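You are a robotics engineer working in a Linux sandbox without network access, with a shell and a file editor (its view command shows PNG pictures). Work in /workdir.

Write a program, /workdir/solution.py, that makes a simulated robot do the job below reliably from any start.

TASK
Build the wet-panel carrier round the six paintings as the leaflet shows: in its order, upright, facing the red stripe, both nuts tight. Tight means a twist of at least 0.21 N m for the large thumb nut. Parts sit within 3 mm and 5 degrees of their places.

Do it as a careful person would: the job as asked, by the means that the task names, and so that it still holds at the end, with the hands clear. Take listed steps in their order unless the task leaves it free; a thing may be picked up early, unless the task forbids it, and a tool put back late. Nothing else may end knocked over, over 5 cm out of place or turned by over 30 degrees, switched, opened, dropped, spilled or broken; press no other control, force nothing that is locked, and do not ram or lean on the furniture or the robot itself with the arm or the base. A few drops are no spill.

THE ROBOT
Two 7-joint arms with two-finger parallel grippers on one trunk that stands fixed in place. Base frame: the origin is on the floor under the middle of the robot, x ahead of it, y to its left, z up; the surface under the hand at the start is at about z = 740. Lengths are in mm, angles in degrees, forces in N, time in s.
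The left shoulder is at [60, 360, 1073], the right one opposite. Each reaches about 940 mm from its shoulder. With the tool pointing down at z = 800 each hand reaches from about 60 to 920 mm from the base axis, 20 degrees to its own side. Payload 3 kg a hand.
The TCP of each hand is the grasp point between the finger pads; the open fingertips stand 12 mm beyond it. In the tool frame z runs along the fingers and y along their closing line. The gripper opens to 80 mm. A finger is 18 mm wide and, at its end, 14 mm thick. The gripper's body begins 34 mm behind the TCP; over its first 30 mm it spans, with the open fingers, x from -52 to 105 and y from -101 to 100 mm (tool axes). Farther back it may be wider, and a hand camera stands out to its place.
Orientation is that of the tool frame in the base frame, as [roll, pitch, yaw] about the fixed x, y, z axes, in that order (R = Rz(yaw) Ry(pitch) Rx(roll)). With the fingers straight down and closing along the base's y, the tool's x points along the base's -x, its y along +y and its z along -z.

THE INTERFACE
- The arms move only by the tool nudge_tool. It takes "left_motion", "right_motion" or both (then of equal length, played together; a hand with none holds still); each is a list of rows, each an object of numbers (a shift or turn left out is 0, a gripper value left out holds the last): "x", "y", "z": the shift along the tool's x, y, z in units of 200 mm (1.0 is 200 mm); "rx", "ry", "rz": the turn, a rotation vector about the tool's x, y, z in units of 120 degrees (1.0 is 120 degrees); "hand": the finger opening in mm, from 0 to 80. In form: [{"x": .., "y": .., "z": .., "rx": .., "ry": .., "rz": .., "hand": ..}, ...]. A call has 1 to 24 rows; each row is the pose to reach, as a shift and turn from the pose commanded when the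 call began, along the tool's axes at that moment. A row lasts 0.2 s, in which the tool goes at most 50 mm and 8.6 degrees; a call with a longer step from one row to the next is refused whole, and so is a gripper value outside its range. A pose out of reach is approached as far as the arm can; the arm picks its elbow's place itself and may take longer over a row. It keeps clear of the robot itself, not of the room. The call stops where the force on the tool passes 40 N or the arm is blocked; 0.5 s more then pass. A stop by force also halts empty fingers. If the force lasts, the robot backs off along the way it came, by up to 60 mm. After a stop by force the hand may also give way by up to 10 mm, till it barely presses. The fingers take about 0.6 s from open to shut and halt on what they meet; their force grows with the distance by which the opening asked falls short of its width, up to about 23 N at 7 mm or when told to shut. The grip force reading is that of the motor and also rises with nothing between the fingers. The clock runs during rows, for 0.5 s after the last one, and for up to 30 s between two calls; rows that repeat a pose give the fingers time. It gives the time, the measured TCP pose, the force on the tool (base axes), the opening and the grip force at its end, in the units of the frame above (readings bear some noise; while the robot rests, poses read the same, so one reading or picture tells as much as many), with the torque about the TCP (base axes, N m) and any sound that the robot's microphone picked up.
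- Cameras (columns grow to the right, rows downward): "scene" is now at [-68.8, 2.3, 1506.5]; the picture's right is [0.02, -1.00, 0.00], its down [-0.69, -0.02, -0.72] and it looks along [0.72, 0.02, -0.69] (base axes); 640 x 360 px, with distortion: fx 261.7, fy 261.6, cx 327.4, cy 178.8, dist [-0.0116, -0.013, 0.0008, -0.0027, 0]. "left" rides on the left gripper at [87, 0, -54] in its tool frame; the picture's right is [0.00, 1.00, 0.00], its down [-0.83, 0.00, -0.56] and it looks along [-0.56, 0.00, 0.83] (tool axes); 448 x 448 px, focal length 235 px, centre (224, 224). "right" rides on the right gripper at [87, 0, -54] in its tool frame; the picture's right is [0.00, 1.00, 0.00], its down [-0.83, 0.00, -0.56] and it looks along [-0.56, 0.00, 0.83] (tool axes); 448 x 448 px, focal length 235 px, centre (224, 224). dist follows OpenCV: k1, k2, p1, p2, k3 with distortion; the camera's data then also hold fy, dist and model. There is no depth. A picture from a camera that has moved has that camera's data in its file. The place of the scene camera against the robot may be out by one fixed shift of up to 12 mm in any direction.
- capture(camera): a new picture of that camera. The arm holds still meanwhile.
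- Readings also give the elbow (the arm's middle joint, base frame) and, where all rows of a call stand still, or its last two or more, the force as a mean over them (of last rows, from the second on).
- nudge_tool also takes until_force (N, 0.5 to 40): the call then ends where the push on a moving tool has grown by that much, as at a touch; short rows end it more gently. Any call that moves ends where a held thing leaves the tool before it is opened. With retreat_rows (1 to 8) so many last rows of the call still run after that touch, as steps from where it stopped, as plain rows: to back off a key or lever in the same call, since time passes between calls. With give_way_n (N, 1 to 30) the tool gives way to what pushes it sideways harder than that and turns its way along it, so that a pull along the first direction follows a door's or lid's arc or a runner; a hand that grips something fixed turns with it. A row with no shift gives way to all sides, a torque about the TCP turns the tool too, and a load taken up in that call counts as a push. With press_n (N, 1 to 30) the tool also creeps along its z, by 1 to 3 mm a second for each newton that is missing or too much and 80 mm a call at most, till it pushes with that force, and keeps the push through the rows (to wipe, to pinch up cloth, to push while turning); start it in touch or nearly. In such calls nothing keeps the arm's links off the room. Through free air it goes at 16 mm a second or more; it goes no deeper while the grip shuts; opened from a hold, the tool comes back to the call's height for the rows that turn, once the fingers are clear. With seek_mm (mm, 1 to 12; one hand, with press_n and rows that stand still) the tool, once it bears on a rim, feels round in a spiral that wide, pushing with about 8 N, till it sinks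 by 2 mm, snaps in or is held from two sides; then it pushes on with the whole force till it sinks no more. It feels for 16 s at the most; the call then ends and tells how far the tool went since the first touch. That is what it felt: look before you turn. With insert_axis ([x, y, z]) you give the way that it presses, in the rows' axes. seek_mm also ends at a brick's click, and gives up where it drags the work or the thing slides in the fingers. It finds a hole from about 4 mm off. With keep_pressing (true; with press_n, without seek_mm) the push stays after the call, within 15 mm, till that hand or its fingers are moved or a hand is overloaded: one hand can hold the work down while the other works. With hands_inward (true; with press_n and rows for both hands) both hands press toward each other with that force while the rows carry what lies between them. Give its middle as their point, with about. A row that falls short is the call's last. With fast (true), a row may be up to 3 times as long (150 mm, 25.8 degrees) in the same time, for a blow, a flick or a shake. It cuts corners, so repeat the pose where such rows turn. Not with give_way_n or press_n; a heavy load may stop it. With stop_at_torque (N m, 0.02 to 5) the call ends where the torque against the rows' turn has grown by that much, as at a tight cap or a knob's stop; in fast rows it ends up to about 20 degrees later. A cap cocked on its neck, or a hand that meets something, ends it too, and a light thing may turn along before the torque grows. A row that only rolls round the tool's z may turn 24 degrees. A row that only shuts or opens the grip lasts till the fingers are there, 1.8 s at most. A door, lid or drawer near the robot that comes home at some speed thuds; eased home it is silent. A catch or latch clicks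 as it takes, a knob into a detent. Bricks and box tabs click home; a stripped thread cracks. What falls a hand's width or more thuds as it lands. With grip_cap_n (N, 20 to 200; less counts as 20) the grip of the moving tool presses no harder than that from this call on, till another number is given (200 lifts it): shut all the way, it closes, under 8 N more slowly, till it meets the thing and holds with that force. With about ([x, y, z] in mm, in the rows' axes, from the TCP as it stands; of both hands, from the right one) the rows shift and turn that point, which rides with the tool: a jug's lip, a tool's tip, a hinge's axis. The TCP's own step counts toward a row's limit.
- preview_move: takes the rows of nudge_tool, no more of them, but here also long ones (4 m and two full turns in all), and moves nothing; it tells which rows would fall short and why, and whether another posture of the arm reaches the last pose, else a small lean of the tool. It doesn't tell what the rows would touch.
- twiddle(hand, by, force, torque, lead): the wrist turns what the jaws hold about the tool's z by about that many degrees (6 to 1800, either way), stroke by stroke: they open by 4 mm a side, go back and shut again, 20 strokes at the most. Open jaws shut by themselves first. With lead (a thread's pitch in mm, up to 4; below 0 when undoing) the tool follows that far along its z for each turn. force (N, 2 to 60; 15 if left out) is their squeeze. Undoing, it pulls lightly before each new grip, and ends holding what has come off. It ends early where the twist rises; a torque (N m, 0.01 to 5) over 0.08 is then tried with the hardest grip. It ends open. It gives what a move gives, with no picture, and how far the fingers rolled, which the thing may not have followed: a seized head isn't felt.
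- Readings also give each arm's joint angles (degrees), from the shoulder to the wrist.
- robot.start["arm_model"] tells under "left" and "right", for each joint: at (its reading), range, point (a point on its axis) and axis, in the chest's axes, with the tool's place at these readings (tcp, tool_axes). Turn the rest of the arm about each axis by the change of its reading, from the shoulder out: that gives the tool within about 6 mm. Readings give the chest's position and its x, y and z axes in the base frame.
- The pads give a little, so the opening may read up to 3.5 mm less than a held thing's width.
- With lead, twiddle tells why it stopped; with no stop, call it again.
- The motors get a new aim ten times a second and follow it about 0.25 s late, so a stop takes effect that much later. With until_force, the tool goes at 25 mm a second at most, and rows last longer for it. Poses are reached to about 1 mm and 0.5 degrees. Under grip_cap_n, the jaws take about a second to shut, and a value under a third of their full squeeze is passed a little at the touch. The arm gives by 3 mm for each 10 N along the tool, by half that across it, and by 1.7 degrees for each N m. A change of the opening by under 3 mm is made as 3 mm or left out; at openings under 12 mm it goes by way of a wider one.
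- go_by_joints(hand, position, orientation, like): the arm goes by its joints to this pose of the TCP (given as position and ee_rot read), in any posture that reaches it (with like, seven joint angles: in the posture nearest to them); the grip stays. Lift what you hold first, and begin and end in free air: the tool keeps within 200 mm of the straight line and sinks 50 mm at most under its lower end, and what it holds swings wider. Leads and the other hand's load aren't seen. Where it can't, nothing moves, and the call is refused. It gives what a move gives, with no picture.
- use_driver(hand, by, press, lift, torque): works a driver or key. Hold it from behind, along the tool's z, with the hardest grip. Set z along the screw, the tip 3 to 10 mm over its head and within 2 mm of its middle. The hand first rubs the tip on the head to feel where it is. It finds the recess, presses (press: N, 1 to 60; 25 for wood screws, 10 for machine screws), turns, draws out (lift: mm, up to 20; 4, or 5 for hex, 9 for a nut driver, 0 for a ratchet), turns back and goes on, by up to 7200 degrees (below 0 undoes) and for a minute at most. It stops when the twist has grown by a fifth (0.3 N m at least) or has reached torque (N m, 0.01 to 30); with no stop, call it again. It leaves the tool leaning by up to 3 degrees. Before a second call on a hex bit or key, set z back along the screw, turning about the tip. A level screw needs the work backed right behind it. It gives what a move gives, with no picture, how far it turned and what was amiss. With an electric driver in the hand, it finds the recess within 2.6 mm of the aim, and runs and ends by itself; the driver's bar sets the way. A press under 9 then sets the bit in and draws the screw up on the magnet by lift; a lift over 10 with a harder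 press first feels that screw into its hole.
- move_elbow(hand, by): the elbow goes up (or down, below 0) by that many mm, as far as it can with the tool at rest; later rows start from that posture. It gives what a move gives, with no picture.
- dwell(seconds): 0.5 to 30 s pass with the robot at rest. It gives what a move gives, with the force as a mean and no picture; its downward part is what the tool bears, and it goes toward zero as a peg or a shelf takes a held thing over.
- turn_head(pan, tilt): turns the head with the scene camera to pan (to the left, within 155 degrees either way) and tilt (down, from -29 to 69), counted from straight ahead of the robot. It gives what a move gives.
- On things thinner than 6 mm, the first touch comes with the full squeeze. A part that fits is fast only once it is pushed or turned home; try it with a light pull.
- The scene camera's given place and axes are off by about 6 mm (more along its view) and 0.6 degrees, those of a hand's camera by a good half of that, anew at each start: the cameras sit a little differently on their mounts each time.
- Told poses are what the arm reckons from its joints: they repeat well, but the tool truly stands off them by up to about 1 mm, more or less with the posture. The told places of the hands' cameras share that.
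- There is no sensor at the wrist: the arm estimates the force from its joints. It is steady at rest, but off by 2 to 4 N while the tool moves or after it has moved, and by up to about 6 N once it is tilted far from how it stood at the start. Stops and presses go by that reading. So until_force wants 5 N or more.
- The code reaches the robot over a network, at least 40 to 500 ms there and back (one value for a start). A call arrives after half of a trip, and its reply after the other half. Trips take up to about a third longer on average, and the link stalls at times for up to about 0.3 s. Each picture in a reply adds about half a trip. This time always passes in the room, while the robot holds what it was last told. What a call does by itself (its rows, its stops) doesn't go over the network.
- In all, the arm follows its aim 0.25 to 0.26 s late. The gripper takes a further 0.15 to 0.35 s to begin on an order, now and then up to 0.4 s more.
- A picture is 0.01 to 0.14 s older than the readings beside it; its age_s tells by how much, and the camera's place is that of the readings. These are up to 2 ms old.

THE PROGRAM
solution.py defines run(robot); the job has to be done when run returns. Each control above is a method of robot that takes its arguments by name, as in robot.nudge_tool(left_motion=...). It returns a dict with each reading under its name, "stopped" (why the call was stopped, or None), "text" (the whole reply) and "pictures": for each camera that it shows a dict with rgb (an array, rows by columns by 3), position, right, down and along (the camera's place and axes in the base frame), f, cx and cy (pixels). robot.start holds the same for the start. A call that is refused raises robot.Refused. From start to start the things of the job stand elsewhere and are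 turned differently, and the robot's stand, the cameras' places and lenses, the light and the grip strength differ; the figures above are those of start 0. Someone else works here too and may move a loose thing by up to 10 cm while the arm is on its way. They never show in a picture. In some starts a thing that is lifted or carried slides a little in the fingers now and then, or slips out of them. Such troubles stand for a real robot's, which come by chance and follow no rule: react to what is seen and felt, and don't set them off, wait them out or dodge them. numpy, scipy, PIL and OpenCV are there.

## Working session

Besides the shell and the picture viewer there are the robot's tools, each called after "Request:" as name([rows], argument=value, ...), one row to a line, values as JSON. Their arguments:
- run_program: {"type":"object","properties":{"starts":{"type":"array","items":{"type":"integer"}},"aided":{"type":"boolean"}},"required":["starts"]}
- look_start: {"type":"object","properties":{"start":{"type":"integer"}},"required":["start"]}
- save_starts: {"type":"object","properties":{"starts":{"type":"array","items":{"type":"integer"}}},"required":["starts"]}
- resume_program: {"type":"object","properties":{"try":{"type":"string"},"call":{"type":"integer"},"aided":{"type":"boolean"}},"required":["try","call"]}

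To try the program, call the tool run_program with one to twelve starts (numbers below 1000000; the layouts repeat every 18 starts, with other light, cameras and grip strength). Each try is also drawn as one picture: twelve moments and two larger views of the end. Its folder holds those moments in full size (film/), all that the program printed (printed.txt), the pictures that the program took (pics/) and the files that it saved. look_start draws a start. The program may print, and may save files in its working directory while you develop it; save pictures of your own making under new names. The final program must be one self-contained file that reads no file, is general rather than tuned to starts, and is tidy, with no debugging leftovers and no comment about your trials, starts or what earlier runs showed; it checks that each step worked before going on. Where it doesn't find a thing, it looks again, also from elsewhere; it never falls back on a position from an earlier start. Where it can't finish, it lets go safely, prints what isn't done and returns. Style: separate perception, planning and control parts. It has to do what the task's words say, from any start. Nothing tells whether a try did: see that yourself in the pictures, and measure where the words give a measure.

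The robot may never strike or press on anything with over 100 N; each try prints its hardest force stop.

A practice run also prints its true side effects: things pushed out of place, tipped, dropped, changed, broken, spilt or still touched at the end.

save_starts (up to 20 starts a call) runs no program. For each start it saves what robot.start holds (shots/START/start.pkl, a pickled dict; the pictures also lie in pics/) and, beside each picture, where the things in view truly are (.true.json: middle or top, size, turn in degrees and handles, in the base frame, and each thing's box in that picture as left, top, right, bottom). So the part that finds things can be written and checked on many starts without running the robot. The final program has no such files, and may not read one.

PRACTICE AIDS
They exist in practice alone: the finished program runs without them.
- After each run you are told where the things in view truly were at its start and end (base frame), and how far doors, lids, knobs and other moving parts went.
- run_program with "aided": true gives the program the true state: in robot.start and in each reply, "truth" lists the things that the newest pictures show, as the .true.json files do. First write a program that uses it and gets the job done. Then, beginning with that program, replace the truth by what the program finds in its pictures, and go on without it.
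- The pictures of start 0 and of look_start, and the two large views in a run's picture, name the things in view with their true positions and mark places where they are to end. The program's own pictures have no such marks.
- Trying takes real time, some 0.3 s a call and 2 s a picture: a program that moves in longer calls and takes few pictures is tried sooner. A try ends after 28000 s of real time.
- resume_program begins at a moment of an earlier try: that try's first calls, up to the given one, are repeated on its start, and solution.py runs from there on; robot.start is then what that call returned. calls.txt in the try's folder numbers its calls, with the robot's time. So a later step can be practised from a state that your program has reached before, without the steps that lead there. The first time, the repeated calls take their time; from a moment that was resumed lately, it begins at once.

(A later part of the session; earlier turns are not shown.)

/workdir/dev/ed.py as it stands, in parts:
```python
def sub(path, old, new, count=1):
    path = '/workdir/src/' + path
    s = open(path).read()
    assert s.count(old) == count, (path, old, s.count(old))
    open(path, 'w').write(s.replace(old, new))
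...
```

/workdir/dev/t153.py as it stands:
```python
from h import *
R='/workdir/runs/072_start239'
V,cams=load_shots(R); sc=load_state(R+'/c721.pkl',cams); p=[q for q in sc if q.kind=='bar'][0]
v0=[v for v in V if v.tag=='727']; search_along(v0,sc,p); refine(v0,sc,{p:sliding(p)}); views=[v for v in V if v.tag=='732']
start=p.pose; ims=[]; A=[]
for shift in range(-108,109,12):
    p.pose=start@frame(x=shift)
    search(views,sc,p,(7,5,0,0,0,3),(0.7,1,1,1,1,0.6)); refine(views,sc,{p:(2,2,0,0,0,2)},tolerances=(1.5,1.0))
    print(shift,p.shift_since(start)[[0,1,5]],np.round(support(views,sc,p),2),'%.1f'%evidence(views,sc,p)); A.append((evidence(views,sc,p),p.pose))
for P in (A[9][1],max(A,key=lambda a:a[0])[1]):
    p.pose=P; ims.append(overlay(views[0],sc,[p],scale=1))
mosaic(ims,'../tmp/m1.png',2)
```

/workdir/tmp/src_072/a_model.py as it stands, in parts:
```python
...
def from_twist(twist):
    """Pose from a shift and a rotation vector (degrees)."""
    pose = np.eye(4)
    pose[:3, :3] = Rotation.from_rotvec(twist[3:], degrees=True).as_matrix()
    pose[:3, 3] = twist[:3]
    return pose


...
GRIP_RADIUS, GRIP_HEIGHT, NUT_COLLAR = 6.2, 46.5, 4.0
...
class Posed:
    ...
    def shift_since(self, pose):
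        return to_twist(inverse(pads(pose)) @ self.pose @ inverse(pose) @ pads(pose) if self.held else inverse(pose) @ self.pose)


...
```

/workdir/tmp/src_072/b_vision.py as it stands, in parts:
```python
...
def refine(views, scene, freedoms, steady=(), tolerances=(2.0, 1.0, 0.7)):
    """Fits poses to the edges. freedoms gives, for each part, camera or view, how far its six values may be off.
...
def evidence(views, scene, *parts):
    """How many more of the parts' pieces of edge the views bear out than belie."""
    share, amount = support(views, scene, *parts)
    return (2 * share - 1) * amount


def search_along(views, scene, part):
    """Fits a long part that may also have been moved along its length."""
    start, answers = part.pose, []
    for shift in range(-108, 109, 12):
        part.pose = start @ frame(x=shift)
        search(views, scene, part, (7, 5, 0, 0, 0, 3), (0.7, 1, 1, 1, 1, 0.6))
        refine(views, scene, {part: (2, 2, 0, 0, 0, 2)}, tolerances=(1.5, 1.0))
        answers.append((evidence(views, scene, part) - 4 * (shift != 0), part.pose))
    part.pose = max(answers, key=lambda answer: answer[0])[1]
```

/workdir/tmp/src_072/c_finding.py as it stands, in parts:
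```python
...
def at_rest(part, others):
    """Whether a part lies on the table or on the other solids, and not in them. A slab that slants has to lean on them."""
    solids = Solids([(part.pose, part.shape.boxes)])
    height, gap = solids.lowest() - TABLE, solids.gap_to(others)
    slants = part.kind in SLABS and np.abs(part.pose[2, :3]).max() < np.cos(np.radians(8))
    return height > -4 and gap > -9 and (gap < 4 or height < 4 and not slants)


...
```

View /workdir/tmp/m1.png

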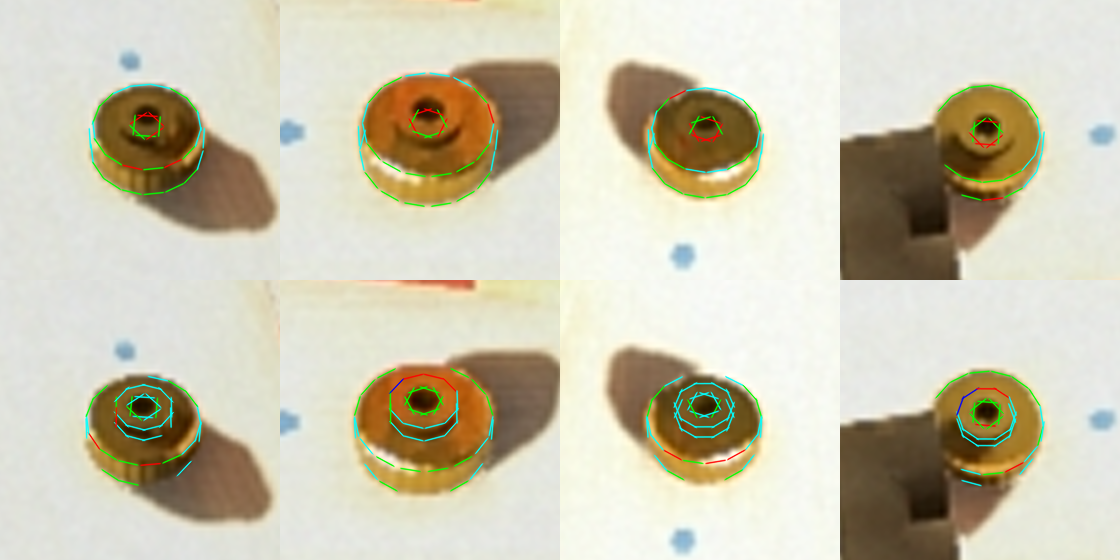

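```bash
cd /workdir/dev; python - <<'EOF'
from ed import *
sub('c_finding.py', '''    return height > -4 and gap > -9 and (gap < 4 or height < 4 and not slants)
''', '''    slack = NUT_COLLAR / 2 if part.kind == "nut" else 4
    return height > -slack and gap > -9 and (gap < 4 or height < slack and not slants)
''')
sub('b_vision.py', '''        refine(views, scene, {part: (2, 2, 0, 0, 0, 2)}, tolerances=(1.5, 1.0))
        answers.append((evidence(views, scene, part) - 4 * (shift != 0), part.pose))
    part.pose = max(answers, key=lambda answer: answer[0])[1]''', '''        refine(views, scene, {part: (2, 2, 0.7, 0, 0.3, 2)}, tolerances=(2.5, 1.5, 1.0))
        answers.append((evidence(views, scene, part) - 4 * (shift != 0), part.shift_since(start)))
    part.pose = start @ from_twist(max(answers, key=lambda answer: answer[0])[1] * (1, 1, 0, 0, 0, 1))''')
EOF
sed -i 's/{p:(2,2,0,0,0,2)},tolerances=(1.5,1.0)/{p:(2,2,0.7,0,0.3,2)},tolerances=(2.5,1.5,1.0)/' t153.py; python t153.py | sed -n '4,12p'; cd ..; for s in 232 237; do dev/n.sh 72 $s | grep -m1 -B32 trouble | cut -c1-150 | grep -v '^hold'; echo; done
```

```text
-72 [-80.54   1.69  -0.46] [ 0.64 20.65] 5.7
-60 [-60.     1.54  -0.44] [ 0.78 16.  ] 8.8
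-48 [-47.99   1.44  -0.45] [ 0.78 16.  ] 8.8
-36 [-35.99   1.47  -0.36] [ 0.75 14.  ] 6.9
-24 [-23.99   1.43  -0.33] [ 0.77 16.  ] 8.7
-12 [-11.87   1.16  -0.44] [ 0.56 26.  ] 3.0
0 [-0.17  1.18 -0.39] [ 0.81 29.  ] 17.9
12 [12.57  0.97 -0.45] [ 0.34 34.  ] -10.7
24 [18.47  1.09 -0.38] [ 0.3 32. ] -12.6
held wall k 9 [0.49 0.5] [17.1 -1.6 -0.7] T d[-15.9 9. 0.2] yaw 0.2 tilt 1
over wall [1.9 -0.1 -1.1 -0.7 0.1 -0.] 0.63 base [-0.1 0. 0.1] T d[-15.9 8.9 0.4] yaw 0.2 tilt 1
over wall [1.8 -0.2 -1.1 -0.6 0.1 -0.] 0.6 base [-0.2 -0. 0.1] T d[-16. 8.4 0.7] yaw 0.2 tilt 1
over wall [1.5 -0.2 -1.1 -0.4 0.1 0.] 0.52 base [-0.3 -0.1 0.1] T d[-15.6 8.8 0.3] yaw 0.2 tilt 1
lowered wall 8.2 0.3
over wall [1.5 -0.2 -0.9 -0.3 0.1 -0.] 0.52 base [-0.3 -0.2 0.1] T d[-15.2 8. 0.6] yaw -0.3 tilt 0
over wall [1. -0.2 -1.1 -0.4 0.1 -0.] 0.55 base [-0.3 -0.2 0.1] T d[-14.7 9. -0.3] yaw -0.3 tilt 0
lowered wall 8.8 0.3
held wall k 9 [0.54 0.56] [2.3 -1.8 -0.3] T d[-15.7 8.4 0.3] yaw 0.2 tilt 1
over wall [0.6 -0.2 0.4 -0.2 1.2 -0.] 0.66 base [-0.3 -0.2 0.1] T d[-15.7 8.5 0.7] yaw 0.2 tilt 1
over wall [0.6 -0.2 0.3 -0.2 1.2 0.] 0.68 base [-0.3 -0.2 0.1] T d[-15.8 8.4 -0.3] yaw 0.2 tilt 0
lowered wall 8.8 0.3
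over wall [0.6 -0.2 0.3 -0.2 1.2 -0.] 0.67 base [-0.4 0. 0.1] T d[-16.1 9.4 -0.1] yaw -0.2 tilt 0
over wall [0.5 -0.2 0.6 -0.5 0.9 0.1] 0.63 base [-0.3 -0.2 0.1] T d[-15.9 9.3 0.4] yaw -0.1 tilt 0
lowered wall 8.1 0.7
over wall [0.6 -0.2 0.5 -0.2 1.1 0.] 0.69 base [-0.3 -0.3 0.1] T d[-15.5 8.7 0.4] yaw 0.3 tilt 1
over wall [0.4 -0.1 0.5 -0.6 0.7 0.2] 0.6 base [-0.2 -0.1 0.1] T d[-14.9 9.2 0.2] yaw 0.5 tilt 0
lowered wall 8.3 0.6
over wall [0.6 -0.2 0.5 -0.2 1.1 0.] 0.68 base [-0.3 -0.3 0.1] T d[-15.9 8.6 0.6] yaw 0.3 tilt 1
over wall [0.6 -0.2 0.2 -0.2 1.1 -0.] 0.66 base [-0.3 -0.1 0.1] T d[-15.6 8.4 -0.4] yaw 0.3 tilt 0
lowered wall 8.9 0.2
!!!! trouble the wall doesn't go in ['assemble', 'seat_wall', 'lower_onto']

floor [-2.4 0.7 -1.1] 0.67 T d[1.6 -1.6 -0.5] yaw 1.7 tilt 0
over wall [0.2 0.1 -0.3 -0.7 -0.3 0.4] 0.66 base [0.7 -0.3 0.3] T d[0.8 0.1 -0.1] yaw 0.7 tilt 1
over wall [0.2 0.1 -0.1 -0.7 -0.2 0.4] 0.6 base [0.2 -0.3 -0.2] T d[0.8 0.6 0.5] yaw 0.2 tilt 1
lowered wall 8.0 0.2
over wall [0.2 0.1 -0.5 -0.7 -0.3 0.4] 0.64 base [0.3 -0. 0.1] T d[0.8 -0.1 0.1] yaw 0.1 tilt 0
over wall [0.2 0.1 -0.2 -0.6 -0.2 0.4] 0.63 base [0.1 -0.3 -0.2] T d[0.7 -0.1 0.3] yaw 0.2 tilt 0
lowered wall 7.2 0.2
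over wall [0.2 0.1 -0.5 -0.7 -0.2 0.4] 0.63 base [0.4 -0.2 0.3] T d[1.2 0.5 -0.1] yaw 0.7 tilt 1
over wall [0.2 0.1 -0.2 -0.6 -0.3 0.4] 0.61 base [0. -0.1 -0.2] T d[0.6 0.1 0.6] yaw 0.2 tilt 1
lowered wall 7.9 0.1
over wall [0.2 0.1 -0.7 -0.6 -0.3 0.4] 0.67 base [0.5 0.1 0.1] T d[0.7 0.2 -0.1] yaw 0.7 tilt 1
floor [-1.7 1.1 -1.] 0.6 T d[2.5 -2.1 -0.5] yaw 1.8 tilt 0
over wall [0.2 0.1 -0.2 -0.6 -0.3 0.4] 0.6 base [0.2 -0.3 -0.1] T d[0.5 0.4 0.8] yaw 0.2 tilt 1
lowered wall 6.7 0.4
over wall [0.2 0.1 -0.5 -0.7 -0.3 0.4] 0.66 base [0.2 0. 0.] T d[0.7 0.3 0.1] yaw 0.7 tilt 1
over wall [0.2 0.1 -0.3 -0.6 -0.3 0.4] 0.6 base [0.2 -0.2 -0.1] T d[0.8 0.3 0.6] yaw -0.1 tilt 0
lowered wall 6.9 0.2
over wall [0.2 0.2 -0.5 -0.7 -0.2 0.3] 0.69 base [0.5 -0.1 0.2] T d[0.4 0.6 0.3] yaw 0.6 tilt 1
floor [-1.8 1.6 -0.8] 0.65 T d[2.7 -2.3 -0.5] yaw 1.7 tilt 0
over wall [0.2 0.1 -0.3 -0.6 -0.2 0.4] 0.6 base [0.2 -0.3 -0.1] T d[0.8 0.1 0.4] yaw 0.2 tilt 1
lowered wall 7.1 0.2
!!!! trouble the wall doesn't go in ['assemble', 'seat_wall', 'lower_onto']
```

```bash
cd /workdir; ls; wc -l src/*.py; ls runs | tail -20; ls dev | head -300 | tr '\n' ' '
```

```text
__pycache__
dev
pics
runs
shots
solution.py
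src
start0
tmp
   343 src/a_model.py
   287 src/b_vision.py
   538 src/c_finding.py
   247 src/d_geometry.py
   612 src/e_planning.py
   162 src/f_control.py
   223 src/g_bench.py
   559 src/h_job.py
  2971 total
071_start224
071_start225
071_start226
071_start227
071_start228
071_start229
071_start230
071_start231
072_start227
072_start232
072_start233
072_start234
072_start235
072_start236
072_start237
072_start238
072_start239
072_start240
072_start241
072_start242
__pycache__ cont.py e1.py e10.py e11.py e12.py e13.py e14.py e15.py e16.py e17.py e18.py e19.py e2.py e3.py e4.py e5.py e50.py e51.py e52.py e53.py e6.py e60.py e61.py e62.py e63.py e7.py e70.py e71.py e72.py e73.py e8.py e9.py ed.py fall.py final.py h.py hd.py k1.py lg.sh lib0.py mk.sh mo.py mp.py n.sh nofasten.py ov.py par.sh r.sh sh.py sheet.py show.py t1.py t10.py t100.py t101.py t102.py t103.py t104.py t105.py t106.py t107.py t108.py t109.py t11.py t110.py t111.py t112.py t113.py t114.py t115.py t116.py t117.py t118.py t119.py t12.py t120.py t121.py t122.py t123.py t124.py t125.py t13.py t130.py t131.py t132.py t133.py t134.py t135.py t136.py t137.py t138.py t139.py t14.py t140.py t141.py t142.py t143.py t15.py t150.py t151.py t152.py t153.py t154.py t16.py t17.py t18.py t19.py t2.py t20.py t21.py t22.py t23.py t24.py t25.py t26.py t27.py t28.py t29.py t3.py t30.py t4.py t40.py t41.py t42.py t43.py t44.py t45.py t5.py t50.py t51.py t52.py t6.py t60.py t61.py t62.py t63.py t64.py t65.py t66.py t7.py t70.py t71.py t72.py t73.py t74.py t75.py t76.py t77.py t78.py t79.py t8.py t80.py t81.py t82.py t83.py t84.py t9.py t90.py t91.py t92.py t93.py truth.py two.sh x.py y.py 
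```

```bash
cd /workdir; cat src/h_job.py
```

```text
# =====================================================================================
# The job
# =====================================================================================

class Job:
    """Works through the leaflet. After trouble it puts back what it holds and tries again, if need be after a new look round."""

    ATTEMPTS, TRIES_OF_A_STEP = 25, 6

    def __init__(self, robot):
        self.arms = Arms(robot)
        self.bench = Bench(self.arms)
        self.homes, self.tight, self.prepared, self.failed_pinches = {}, set(), False, []
        self.origin = self.gripped = None

    @property
    def parts(self):
        return self.bench.parts

    def run(self):
        for hand in HANDS:
            self.arms.move(hand, raised(self.arms.tools[hand], max(1080 - self.arms.tools[hand][2, 3], 0)), PARK[hand])
        failures, failed_looks, unsure = Counter(), 0, True
        for _ in range(self.ATTEMPTS):
            try:
                if unsure:
                    failed_looks += 1
                    self.bench.survey()
                    failed_looks = 0
                self.recover()
                self.prepare()
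                self.assemble()
                self.fasten()
                break
            except (Trouble, self.arms.robot.Refused) as trouble:
                print("Trouble:", trouble)
                note("trouble", trouble)  #dbg
                self.withdraw()
                step = sum(part.base.kind == "floor" for part in self.parts)
                failures[step] += 1
                unsure = isinstance(trouble, Missing) or self.bench.lost or failed_looks > 0 or failures[step] % 2 == 0
                if failed_looks > 1 or failures[step] == self.TRIES_OF_A_STEP:
                    break
        for hand in HANDS:
            self.bench.park(hand)

    def undone(self):
        if not self.parts:
            return ["all steps"]
        return [left[0].name for left, _ in open_steps(self.parts)] + ["tightening the nuts"] * (len(self.tight) < 2)

    # ---- taking and letting go

    def reach(self, hand, pose, gap=None):
        self.bench.park(other(hand))
        self.arms.travel(self.bench.room(hand), pose, gap)

    def close_on(self, hand, part, grip, kind):
        """Comes over a part, looks, and shuts the fingers on it. grip is the tool's pose in the part's frame."""
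        arms, handling = self.arms, HANDLING[kind]
        if tilt_of(part.world()) > ASKEW:
            raise Missing(f"the {part.name} lies askew")
        self.reach(hand, backed(part.world() @ grip), handling.opening)
        self.bench.check_loose(self.bench.sight(hand, part))
        goal = upright(part.world()) @ grip
        if self.bench.room(hand, part).spare(goal, handling.opening) < 0:
            raise Trouble(f"there is no room to take the {part.name}")
        for pose, force in ((goal @ frame(z=-25), 14.0), (goal, 9.0)):
            if arms.feel(hand, pose, force) and np.linalg.norm(arms.tools[hand][:3, 3] - pose[:3, 3]) > 2:
                raise Missing(f"the fingers met something at the {part.name}")
        arms.grip(hand, 0)
        if not self.holds(hand, handling.width):
            raise Missing(f"the fingers missed the {part.name}")
        if kind in LONG:
            self.bench.check_along(hand, part)
        part.pose = upright(part.pose)

    def holds(self, hand, width):
        return max(width - 4, 1.2) < self.arms.gaps[hand] < width + 3

    def check_hold(self, hand, part):
        if not self.holds(hand, HANDLING[part.kind].width):
            raise Trouble(f"the {part.name} has slipped out")

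    def take(self, choice):
        hand, part, arms = choice.hand, choice.part, self.arms
        self.close_on(hand, part, choice.grip.pose, part.kind)
        self.origin = (part.parent, part.pose)
        self.hold(hand, part, choice.grip.pose)
        stuck = arms.feel(hand, raised(arms.aims[hand], HANDLING[part.kind].lift), 14.0)
        self.refit(hand, part)
        if stuck:
            raise Trouble(f"the {part.name} doesn't come free")
        slide = to_twist(part.pose @ choice.grip.pose)
        if part.kind in SMALL and (slide[2] > 4 or abs(slide[4]) > 7):
            raise Trouble(f"the {part.name} has slid toward the fingertips")

    def hold(self, hand, part, grip):
        part.parent, part.pose = hand, inverse(grip)
        self.gripped = part.pose

    def refit(self, hand, part, base=None, slides=None):
        """Looks at the held part and, if given, at what lies under it. Returns the views."""
        self.check_hold(hand, part)
        views = self.bench.fit_held(hand, part, self.gripped, slides)
        self.gripped = part.pose
        if base is self.bench.floor:
            self.bench.check_floor(views)
        if base is not None:
            self.bench.fit_over(views, part, base)
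        return views

    def let_go(self, hand, part, parent, pose):
        """Opens the fingers on a part that now belongs at a pose on its parent, and draws the hand out."""
        arms = self.arms
        arms.grip(hand, HANDLING[part.kind].release)
        part.parent, part.pose = parent, pose
        if parent is self.bench.floor:
            arms.move(hand, raised(arms.aims[hand], max(TABLE + 175 - arms.aims[hand][2, 3], 40)), step=15.0)
        else:
            self.back_off(hand)

    def back_off(self, hand):
        start = self.arms.aims[hand]
        self.arms.move(hand, start @ frame(z=-25), backed(start), step=15.0)

    def over(self, part, base, pose, height, aside=(0, 0)):
        """The tool's pose that holds a part at a height over a pose on a base, or on the table if the base is None."""
        return (base.world() if base else np.eye(4)) @ frame(*aside, height) @ pose @ inverse(part.pose)

    def height_over(self, part, base, pose):
        return (self.arms.tools[part.parent] - self.over(part, base, pose, 0))[2, 3]

    def lower_onto(self, hand, part, base, pose, height, tolerance):
        """Lowers a part from a height to a pose on a base, with a fresh look and a slightly different aim at each try."""
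        arms, foot = self.arms, (0, 0, part.shape.bounds[0][2])
        for aside in ((0, 0), (0, 0), (0.7, 0.7), (-0.7, -0.7), (0.7, -0.7), (-0.7, 0.7)):
            arms.move(hand, self.over(part, base, pose, height + 3), step=10.0)
            self.refit(hand, part, base)
            if base is self.bench.floor and self.bench.room(hand, part).spare(self.over(part, base, pose, 0)) < 0:
                raise Trouble(f"the {part.name} has turned too far in the fingers")
            arms.settle(hand, self.over(part, base, pose, height, aside), apply(part.pose, foot), tolerance, 5)
            arms.press_down(hand, self.height_over(part, base, pose) + 0.5, 7.0, 2.0)
            self.refit(hand, part, base)
            left = part.world(arms.tools)[2, 3] - (base.world() @ pose if base else pose)[2, 3]
            note("lowered", part, left, tilt_of(part.world(arms.tools)))  #dbg
            if left < 2.5 and tilt_of(part.world(arms.tools)) < 2.5:
                return
            arms.move(hand, raised(arms.aims[hand], height + 6 - left), step=5.0)
        raise Trouble(f"the {part.name} doesn't go in")

    def set_down(self, hand, part, base, pose):
        """Puts the held part on the table, or back in its holder."""
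        height = HANDLING[part.kind].lift - 3
        self.reach(hand, self.over(part, base, pose, height + 15))
        self.refit(hand, part, base)
        self.lower_onto(hand, part, base, pose, height, 0.4 if base else 2.0)
        self.let_go(hand, part, base, pose)

    def withdraw(self):
        """After trouble: frees the hands, puts back what they hold and lifts them clear."""
        arms = self.arms
        for hand in HANDS:
            for part in [part for part in self.parts if part.parent == hand]:
                if self.holds(hand, HANDLING[part.kind].width) and tilt_of(self.origin[1]) < 3:
                    try:
                        self.lift_clear(hand)
                        self.set_down(hand, part, *self.origin)
                    except (Trouble, arms.robot.Refused) as trouble:
                        print("Trouble:", trouble)
                if part.held:
                    if arms.gaps[hand] > 1.2:
                        arms.feel(hand, raised(arms.aims[hand], TABLE - arms.aims[hand][2, 3]), 8.0)
                    self.bench.lost[part] = part.world(arms.tools)
                    part.parent, part.pose = self.origin
            arms.grip(hand, min(arms.gaps[hand] + 10, 80))
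            if tilt_of(arms.aims[hand] @ DOWN) > 25:
                arms.feel(hand, arms.aims[hand] @ frame(z=-45), 20.0, 8.0)
            self.lift_clear(hand, 1000 * bool(self.bench.lost))

    def lift_clear(self, hand, least=0):
        """Raises a hand straight up till it and its load are clear of everything, and to a least height."""
        room, start = self.bench.room(hand), self.arms.aims[hand]
        height = next((height for height in range(0, 200, 10) if room.spare(raised(start, height)) > 15), 200)
        if height or start[2, 3] < least:
            self.arms.feel(hand, raised(start, max(height, least - start[2, 3])), 20.0, 8.0)

    # ---- setting up what has fallen

    def recover(self):
        bench = self.bench
        for part in [part for part in self.parts if astray(self.parts, part) or part in bench.unchecked and not part.parent]:
            rescue = SlabRescue if part.kind in SLABS else Rescue
            for _ in range(14):
                bench.inspect(part)
                if not astray(self.parts, part):
                    break
                plan = rescue(self.parts, part, bench.area, bench.front, self.arms.linkages, self.failed_pinches).plan()
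                note("rescue", part, plan, self)  #dbg
                if isinstance(plan, Carry):
                    self.carry(part, plan)
                elif isinstance(plan, Push):
                    self.slide(part, plan)
                elif isinstance(plan, Chore):
                    self.put_aside(*plan)
                else:
                    raise Trouble(f"the {part.name} lies where it can't be had")
            else:
                raise Trouble(f"the {part.name} can't be set upright")

    def slide(self, part, push):
        """Slides a lying slab along with the fingertips on its face."""
        arms, hand, start = self.arms, push.hand, push.poses[0]
        top = apply(part.pose, box_corners(np.array(part.shape.bounds)))[:, 2].max()
        self.reach(hand, raised(start, top + 32 - start[2, 3]), push.gap)
        arms.feel(hand, raised(start, -3), 6.0, 2.0)
        for before, pose in zip([start] + push.poses, push.poses):
            if not arms.follow(hand, [raised(pose, arms.aims[hand][2, 3] - pose[2, 3])], step=5.0, turn=3.0, press_n=9.0):
                break
            part.pose = pose @ inverse(before) @ part.pose
        arms.follow(hand, [raised(arms.aims[hand], 50)], step=15.0)

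    def carry(self, part, plan):
        """Takes a part that lies about and sets it down on the table."""
        arms, hand, tool = self.arms, plan.hand, part.pose @ plan.grip
        self.failed_pinches.append(tool)
        self.reach(hand, tool @ frame(z=-50), plan.width + PINCH_PLAY)
        if arms.feel(hand, tool, 9.0, 3.0) and np.linalg.norm(arms.tools[hand][:3, 3] - tool[:3, 3]) > 3:
            raise Missing(f"the fingers met something at the {part.name}")
        arms.grip(hand, 0)
        if not self.holds(hand, plan.width):
            raise Missing(f"the fingers missed the {part.name}")
        self.failed_pinches.pop()
        self.origin = None, plan.spot
        self.hold(hand, part, plan.grip)
        self.lift_clear(hand)
        self.reach(hand, raised(plan.spot, 70) @ plan.grip)
        if not self.holds(hand, plan.width):
            raise Trouble(f"the {part.name} has slipped out")
        arms.press_down(hand, 73, 6.0, 3.0)
        arms.grip(hand, plan.width + PINCH_PLAY)
        part.parent, part.pose = self.origin
        arms.move(hand, arms.aims[hand] @ frame(z=-50), step=10.0)

    # ---- bringing things within reach

    def prepare(self):
        for rack in of_kind(self.parts, "rack"):
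            self.homes.setdefault(rack, rack.pose)
        for _ in range(4):
            if self.prepared and feasible(self.parts) or next(open_steps(self.parts), None) is None:
                return
            chores = preparation(self.parts, self.bench.area)
            note("plan", chores)  #dbg
            if chores is None:
                raise Trouble("no way is found to bring all parts within reach")
            for part, goal in chores:
                {"floor": self.drag_floor, "rack": self.drag_rack}.get(part.kind, self.put_aside)(part, goal)
            self.prepared = True

    def put_aside(self, part, spot):
        choice = choose(self.parts, part, [spot, spot @ frame(yaw=180)])
        if choice.hand is None:
            raise Trouble(f"the {part.name} can't be put aside")
        self.take(choice)
        self.set_down(choice.hand, part, None, choice.seat)
        self.bench.sight(choice.hand, part)

    def drag_floor(self, floor, site):
        """Draws the floor to its site by its rods, stroke by stroke."""
        arms = self.arms
        for _ in range(12):
            stroke = next_stroke(self.parts, floor.pose, site)
            if stroke is None or site_miss(floor.pose, site).max() < 7:
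                return
            hand = stroke.hand
            self.close_on(hand, floor, stroke.grip, "floor")
            start = arms.aims[hand]
            arms.follow(hand, [raised(start, 1.5), frame(*stroke.shift) @ raised(start, 1.5)], step=5.0, until_force=20.0)
            moved = (arms.tools[hand][:3, 3] - start[:3, 3]) * [1, 1, 0]
            floor.pose = drawn(floor.pose, stroke.side, moved)[-1]
            arms.move(hand, frame(*moved) @ start)
            arms.grip(hand, HANDLING["floor"].release)
            self.back_off(hand)
            self.bench.sight(hand, floor, 10.0, 5.0)

    def drag_rack(self, rack, goal):
        """Draws a rack along its length by one of its paintings."""
        arms = self.arms
        shift = rack.pose[:3, 1] * ((goal[:3, 3] - rack.pose[:3, 3]) @ rack.pose[:3, 1])
        choice = min((choose(self.parts, part, [frame(*shift) @ part.world()], moved=rack)
                      for part in of_kind(self.parts, "painting") if part.parent is rack), key=lambda choice: choice.cost)
        if choice.hand is None:
            raise Trouble("a rack can't be drawn nearer")
        hand = choice.hand
        self.close_on(hand, choice.part, choice.grip.pose, "painting")
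        start = arms.aims[hand]
        arms.follow(hand, [frame(*shift) @ start], step=4.0, until_force=20.0)
        rack.pose = frame(*(arms.tools[hand][:3, 3] - start[:3, 3]) * [1, 1, 0]) @ rack.pose
        arms.grip(hand, HANDLING["painting"].opening)
        self.back_off(hand)
        self.bench.sight(hand, choice.part, 9.0, 5.0)

    def return_rack(self, rack):
        """Pushes a rack back to where it stood, by its last painting."""
        home, left = self.homes[rack], [part for part in self.parts if part.parent is rack]
        if len(left) == 1 and abs((home[:3, 3] - rack.pose[:3, 3]) @ rack.pose[:3, 1]) > 15:
            way_back = Solids(footprints(self.parts, rack, [home]))
            if way_back.gap_to(Solids.of_parts([part for part in self.parts if not part.rides_on(rack)])) > 5:
                self.drag_rack(rack, home)

    # ---- the leaflet's steps

    def assemble(self):
        seating = {"wall": self.seat_wall, "guard": self.seat_panel, "painting": self.seat_panel,
                   "bar": self.seat_on_rods, "handle": self.seat_on_rods, "nut": self.start_nut}
        while True:
            left, places = next(open_steps(self.parts), ([], []))
            if not left:
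                return
            if left[0].kind == "painting" and left[0].parent in self.homes:
                self.return_rack(left[0].parent)
            choice = next_choice(self.parts, left, places)
            note("choice", choice, self)  #dbg
            if choice.hand is None:
                raise Trouble(f"the {choice.part.name} is out of reach")
            (self.take_guard if choice.part.kind == "guard" else self.take)(choice)
            seating[choice.part.kind](choice.hand, choice.part, choice.seat)

    def confirm(self, hand, part, seat):
        """Checks that a part that was let go sits on its seat. If that doesn't show, it is pressed home and felt."""
        arms, floor = self.arms, self.bench.floor
        miss = self.bench.seat_miss(hand, part, seat)
        note("confirm", part, miss, self)  #dbg
        if miss < 2.2:
            return
        top = HANDLE_HEIGHT - 2 if part.kind == "handle" else part.shape.bounds[1][2]
        aside = 30 * np.sign(apply(inverse(floor.pose @ seat), arms.tools[hand][:3, 3])[1]) * (part.kind == "wall")
        goal = frame(*apply(floor.pose @ seat, (0, aside, top)) - arms.aims[hand][:3, 3]) @ arms.aims[hand]
        goal = raised(goal, goal[2, 3] - Solids([(goal, finger_boxes(0))]).lowest())
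        above = raised(goal, max(arms.aims[hand][2, 3] - goal[2, 3], 45))
        arms.move(hand, above, gap=0)
        arms.press_down(hand, above[2, 3] - goal[2, 3] + 1, 9.0, 3.0)
        proud = arms.tools[hand][2, 3] - goal[2, 3]
        note("pressed", part, proud)  #dbg
        arms.move(hand, above, step=15.0)
        if proud > 2.5:
            self.bench.lost[part] = part.world()
            raise Trouble(f"the {part.name} isn't down on its seat")

    def seat_wall(self, hand, wall, seat):
        floor = self.bench.floor
        self.reach(hand, self.over(wall, floor, seat, 40))
        self.refit(hand, wall, floor)
        self.lower_onto(hand, wall, floor, seat, TENON + 2, 0.5)
        self.let_go(hand, wall, floor, seat)
        self.confirm(hand, wall, seat)

    def take_guard(self, choice):
        """In its rack a guard can be had only by a corner. It is stood on the table and taken again by its middle."""
        arms, hand, guard, middle = self.arms, choice.hand, choice.part, middle_grip(choice.grip)
        if choice.grip is middle:
            return self.take(choice)
        spot = perch(self.parts, self.bench.area, choice)
        note("perch", spot[:2, 3], yaw_of(spot))  #dbg
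        if spot is None:
            raise Trouble("there is no room to stand the guard")
        self.take(choice)
        self.reach(hand, raised(spot, 25) @ choice.grip.pose)
        self.bench.check_loose(self.refit(hand, guard))
        arms.press_down(hand, 26, 6.0, 2.0)
        self.check_hold(hand, guard)
        arms.grip(hand, 13)
        guard.parent, guard.pose = self.origin = None, spot
        arms.move(hand, spot @ middle.pose, step=12.0, turn=4.0)
        arms.grip(hand, 0)
        self.hold(hand, guard, middle.pose)
        arms.move(hand, raised(arms.aims[hand], 15), step=10.0)
        self.refit(hand, guard, slides=REGRIPPED)

    def seat_panel(self, hand, panel, seat):
        floor = self.bench.floor
        self.reach(hand, self.over(panel, floor, seat, WALL_HEIGHT + 35, (0, -9 * np.sign(seat[1, 3]))))
        for attempt in range(5):
            self.refit(hand, panel, floor, SLIDES[panel.kind] + [SHIFTED] * (attempt % 2))
            self.level(hand, panel, seat)
            if self.dip(hand, panel, seat):
                self.slide_down(hand, panel, seat)
                self.let_go(hand, panel, floor, seat)
                return self.confirm(hand, panel, seat)
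            self.arms.move(hand, raised(self.arms.aims[hand], 45), step=6.0)
        raise Trouble(f"the {panel.name} doesn't enter its grooves")

    def level(self, hand, panel, seat):
        """Rests a panel on the walls' tops beside its grooves. That sets it level and tells how low it hangs in the fingers."""
        arms = self.arms
        rest = self.bench.mouth(seat) @ frame(y=-9 * np.sign(seat[1, 3] * seat[0, 0]))
        arms.move(hand, raised(rest, 30) @ inverse(panel.pose), step=10.0)
        arms.press_down(hand, 42, 6.0, 2.0)
        pose = panel.world(arms.tools)
        note("level", panel, pose[2, 3] - rest[2, 3], self)  #dbg
        self.gripped = panel.pose = inverse(arms.tools[hand]) @ raised(pose, rest[2, 3] - pose[2, 3])
        arms.move(hand, raised(arms.aims[hand], 7), step=7.0)

    def dip(self, hand, panel, seat):
        """Dips a panel into its grooves, the corner under the camera first. True if it went in."""
        arms, bench = self.arms, self.bench
        near = np.sign(apply(inverse(panel.pose), CAMERA_MOUNT[:3, 3])[0])

        def goal(height, shift=0.0, tilt=0.0):
            corner = frame(near * (75 + shift), 0, height, pitch=near * tilt)
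            return bench.mouth(seat) @ corner @ frame(-near * 75) @ inverse(panel.pose)

        arms.move(hand, goal(6, -2.3, 3.5), step=12.0)
        self.refit(hand, panel, bench.floor, [STILL])
        corner = apply(panel.pose, (near * 75, 0, 0))
        arms.settle(hand, goal(2.5, -2.3, 3.5), corner, 0.35, 5)
        depth = 20 if panel.kind == "guard" else 9
        free = not arms.feel(hand, raised(arms.aims[hand], -8), 7.0, 1.5)
        free = free and arms.follow(hand, [goal(-5.5, 1.2, 3.5), goal(-5.5, 1.2), goal(-depth)], step=1.5, turn=0.7, until_force=7.0)
        self.refit(hand, panel, bench.floor)
        pushed = apply(panel.pose, (near * 75, 0, 0)) - corner
        note("dipped", panel, free, pushed)  #dbg
        return free and abs(pushed[0]) < 1.4 and abs(pushed[2]) < 3.5

    def slide_down(self, hand, panel, seat):
        """Lowers a panel in its grooves as far as the fingers fit."""
        arms, room = self.arms, self.bench.room(hand, panel)
        top = self.bench.mouth(seat) @ inverse(panel.pose)
        depth = next((depth for depth in range(int(WALL_HEIGHT), 50, -1)
                      if room.spare(raised(top, -depth), HANDLING[panel.kind].release) > 2.5), 50)
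        for _ in range(3):
            if not arms.feel(hand, raised(top, -depth), 8.0):
                break
        note("slid", panel, depth, self.height_over(panel, self.bench.floor, seat))  #dbg
        if arms.tools[hand][2, 3] > top[2, 3] - depth + 5:
            raise Trouble(f"the {panel.name} sticks in its grooves")

    def seat_on_rods(self, hand, part, seat):
        floor, above = self.bench.floor, ROD_TOP - seat[2, 3]
        beside = [self.over(part, floor, seat, above + 20, (0, aside)) for aside in (45, -45)]
        self.reach(hand, max(beside, key=lambda pose: reach_left(hand, pose)))
        self.refit(hand, part, floor)
        self.lower_onto(hand, part, floor, seat, above + (2.5 if part.kind == "handle" else 1.0), 0.4)
        self.let_go(hand, part, floor, seat)
        self.confirm(hand, part, seat)

    def start_nut(self, hand, nut, seat):
        """Sets a nut on its rod, down to where the thread takes it."""
        arms, floor = self.arms, self.bench.floor
        start = raised(seat, THREAD_START - NUT_SEAT)
        above = ROD_TOP - THREAD_START
        self.reach(hand, self.over(nut, floor, start, above + 25))
        for attempt in range(4):
            arms.move(hand, self.over(nut, floor, start, above + 14), step=10.0)
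            self.refit(hand, nut, floor)
            arms.settle(hand, self.over(nut, floor, start, above + 2.5), apply(nut.pose, (0, 0, 0)), 0.35, 5)
            arms.press_down(hand, self.height_over(nut, floor, start) + 0.5, 6.0, 1.5)
            left = self.height_over(nut, floor, start)
            drop = left - above + 0.5
            if attempt % 2 == 0 and 1.2 < abs(drop) < 5:
                self.bench.fit_touch(hand, nut, drop)
                self.gripped = nut.pose
            elif left > 3:
                arms.seek(hand)
            note("nut", attempt, left, self.height_over(nut, floor, start))  #dbg
            if self.height_over(nut, floor, start) < 3:
                self.refit(hand, nut, floor)
                miss = inverse(floor.pose @ start) @ nut.world(arms.tools)
                note("nutmiss", miss[:3, 3], tilt_of(miss))  #dbg
                if np.linalg.norm(miss[:2, 3]) > 3.5 or tilt_of(miss) > 7:
                    raise Trouble("a nut has gone down beside its rod")
                return self.let_go(hand, nut, floor, start)
            arms.move(hand, raised(arms.aims[hand], 8), step=5.0)
        raise Trouble("a nut doesn't go on its rod")

    def fasten(self):
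        """Runs both nuts down before either is tightened, so that the bar comes down level."""
        nuts = of_kind(self.parts, "nut")
        for nut in nuts + nuts[:1]:
            self.run_down(nut, NUT_SEAT + (2.2 if nut is nuts[0] and nut.pose[2, 3] > NUT_SEAT + 4 else 1.2))
        for nut in nuts + nuts[:1]:
            self.tighten(nut)

    def come_to(self, nut, height):
        """Brings the open hand round a nut, with its TCP at a height over the nut's foot.

        Returns the hand, and its pose as a function of a turn about the rod.
        """
        arms, bench = self.arms, self.bench
        side = np.sign(nut.pose[0, 3])
        _, hand, yaw = turning_choice(self.parts, side)
        if np.linalg.norm((arms.tools[hand] - nut.world())[:2, 3]) > 10:
            self.reach(hand, bench.floor.pose @ tool_pose(side * ROD_X, 0, NUT_SEAT + 60, yaw), 40)
        arms.move(hand, bench.floor.pose @ tool_pose(side * ROD_X, 0, NUT_SEAT + 45, yaw), step=15.0, gap=40)
        bench.fit_nut(hand, nut)

        def pose(turn):
            return bench.floor.pose @ tool_pose(side * ROD_X, 0, nut.pose[2, 3] + height, yaw + turn)

        arms.move(hand, pose(0), step=10.0)
        return hand, pose

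    def shut_on(self, hand, nut):
        """Shuts the fingers where a nut should stand on its rod. If they don't meet it, it counts as lost."""
        self.arms.grip(hand, 0)
        if not self.holds(hand, HANDLING["nut"].width):
            self.bench.lost[nut] = nut.world()
            raise Missing("a nut isn't on its rod")

    def run_down(self, nut, height):
        for _ in range(6):
            before = nut.pose[2, 3]
            if before < height + 0.3:
                return
            hand, _ = self.come_to(nut, 20)
            self.shut_on(hand, nut)
            self.arms.grip(hand, 40)
            stopped = self.arms.twiddle(hand, float(np.clip((nut.pose[2, 3] - height) * 360, 90, 900)))
            self.arms.move(hand, raised(self.arms.aims[hand], 22), step=15.0)
            self.bench.fit_nut(hand, nut)
            if nut.pose[2, 3] < NUT_SEAT + 2.5 and (stopped or before - nut.pose[2, 3] < 0.3):
                return
        raise Trouble("a nut doesn't run down")

    def tighten(self, nut):
        """Turns a nut with the hardest grip till it stands and the pads ride over its knurls, which makes the opening waver."""
        arms, slips = self.arms, 0
        hand, pose = self.come_to(nut, 15)
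        for stroke in range(16):
            if stroke % 4 == 3:
                hand, pose = self.come_to(nut, 15)
            arms.move(hand, pose(SWING), turn=8.0)
            self.shut_on(hand, nut)
            gaps = [arms.gaps[hand]]
            for turn in (24, 15, 4, -5, -17, -25, -36, -SWING):
                arms.follow(hand, [pose(turn)], turn=4.0)
                gaps.append(arms.gaps[hand])
            note("stroke", gaps, arms.reply[hand + "_moment"], nut, self)  #dbg
            arms.grip(hand, 38)
            changes = np.diff(gaps)
            slips += min(changes[changes > 0].sum(), -changes[changes < 0].sum()) > 0.35
            if slips >= (2 if nut in self.tight else 3):
                arms.move(hand, pose(0), raised(pose(0), 45), turn=8.0)
                self.tight.add(nut)
                return
        raise Trouble("a nut doesn't get tight")


def run(robot):
    job = Job(robot)
    try:
        job.run()
    except (Trouble, robot.Refused) as trouble:
        print("Trouble:", trouble)
    undone = job.undone()
    print("Not done: " + ", ".join(undone) if undone else "The carrier is built and both nuts are tight.")
```

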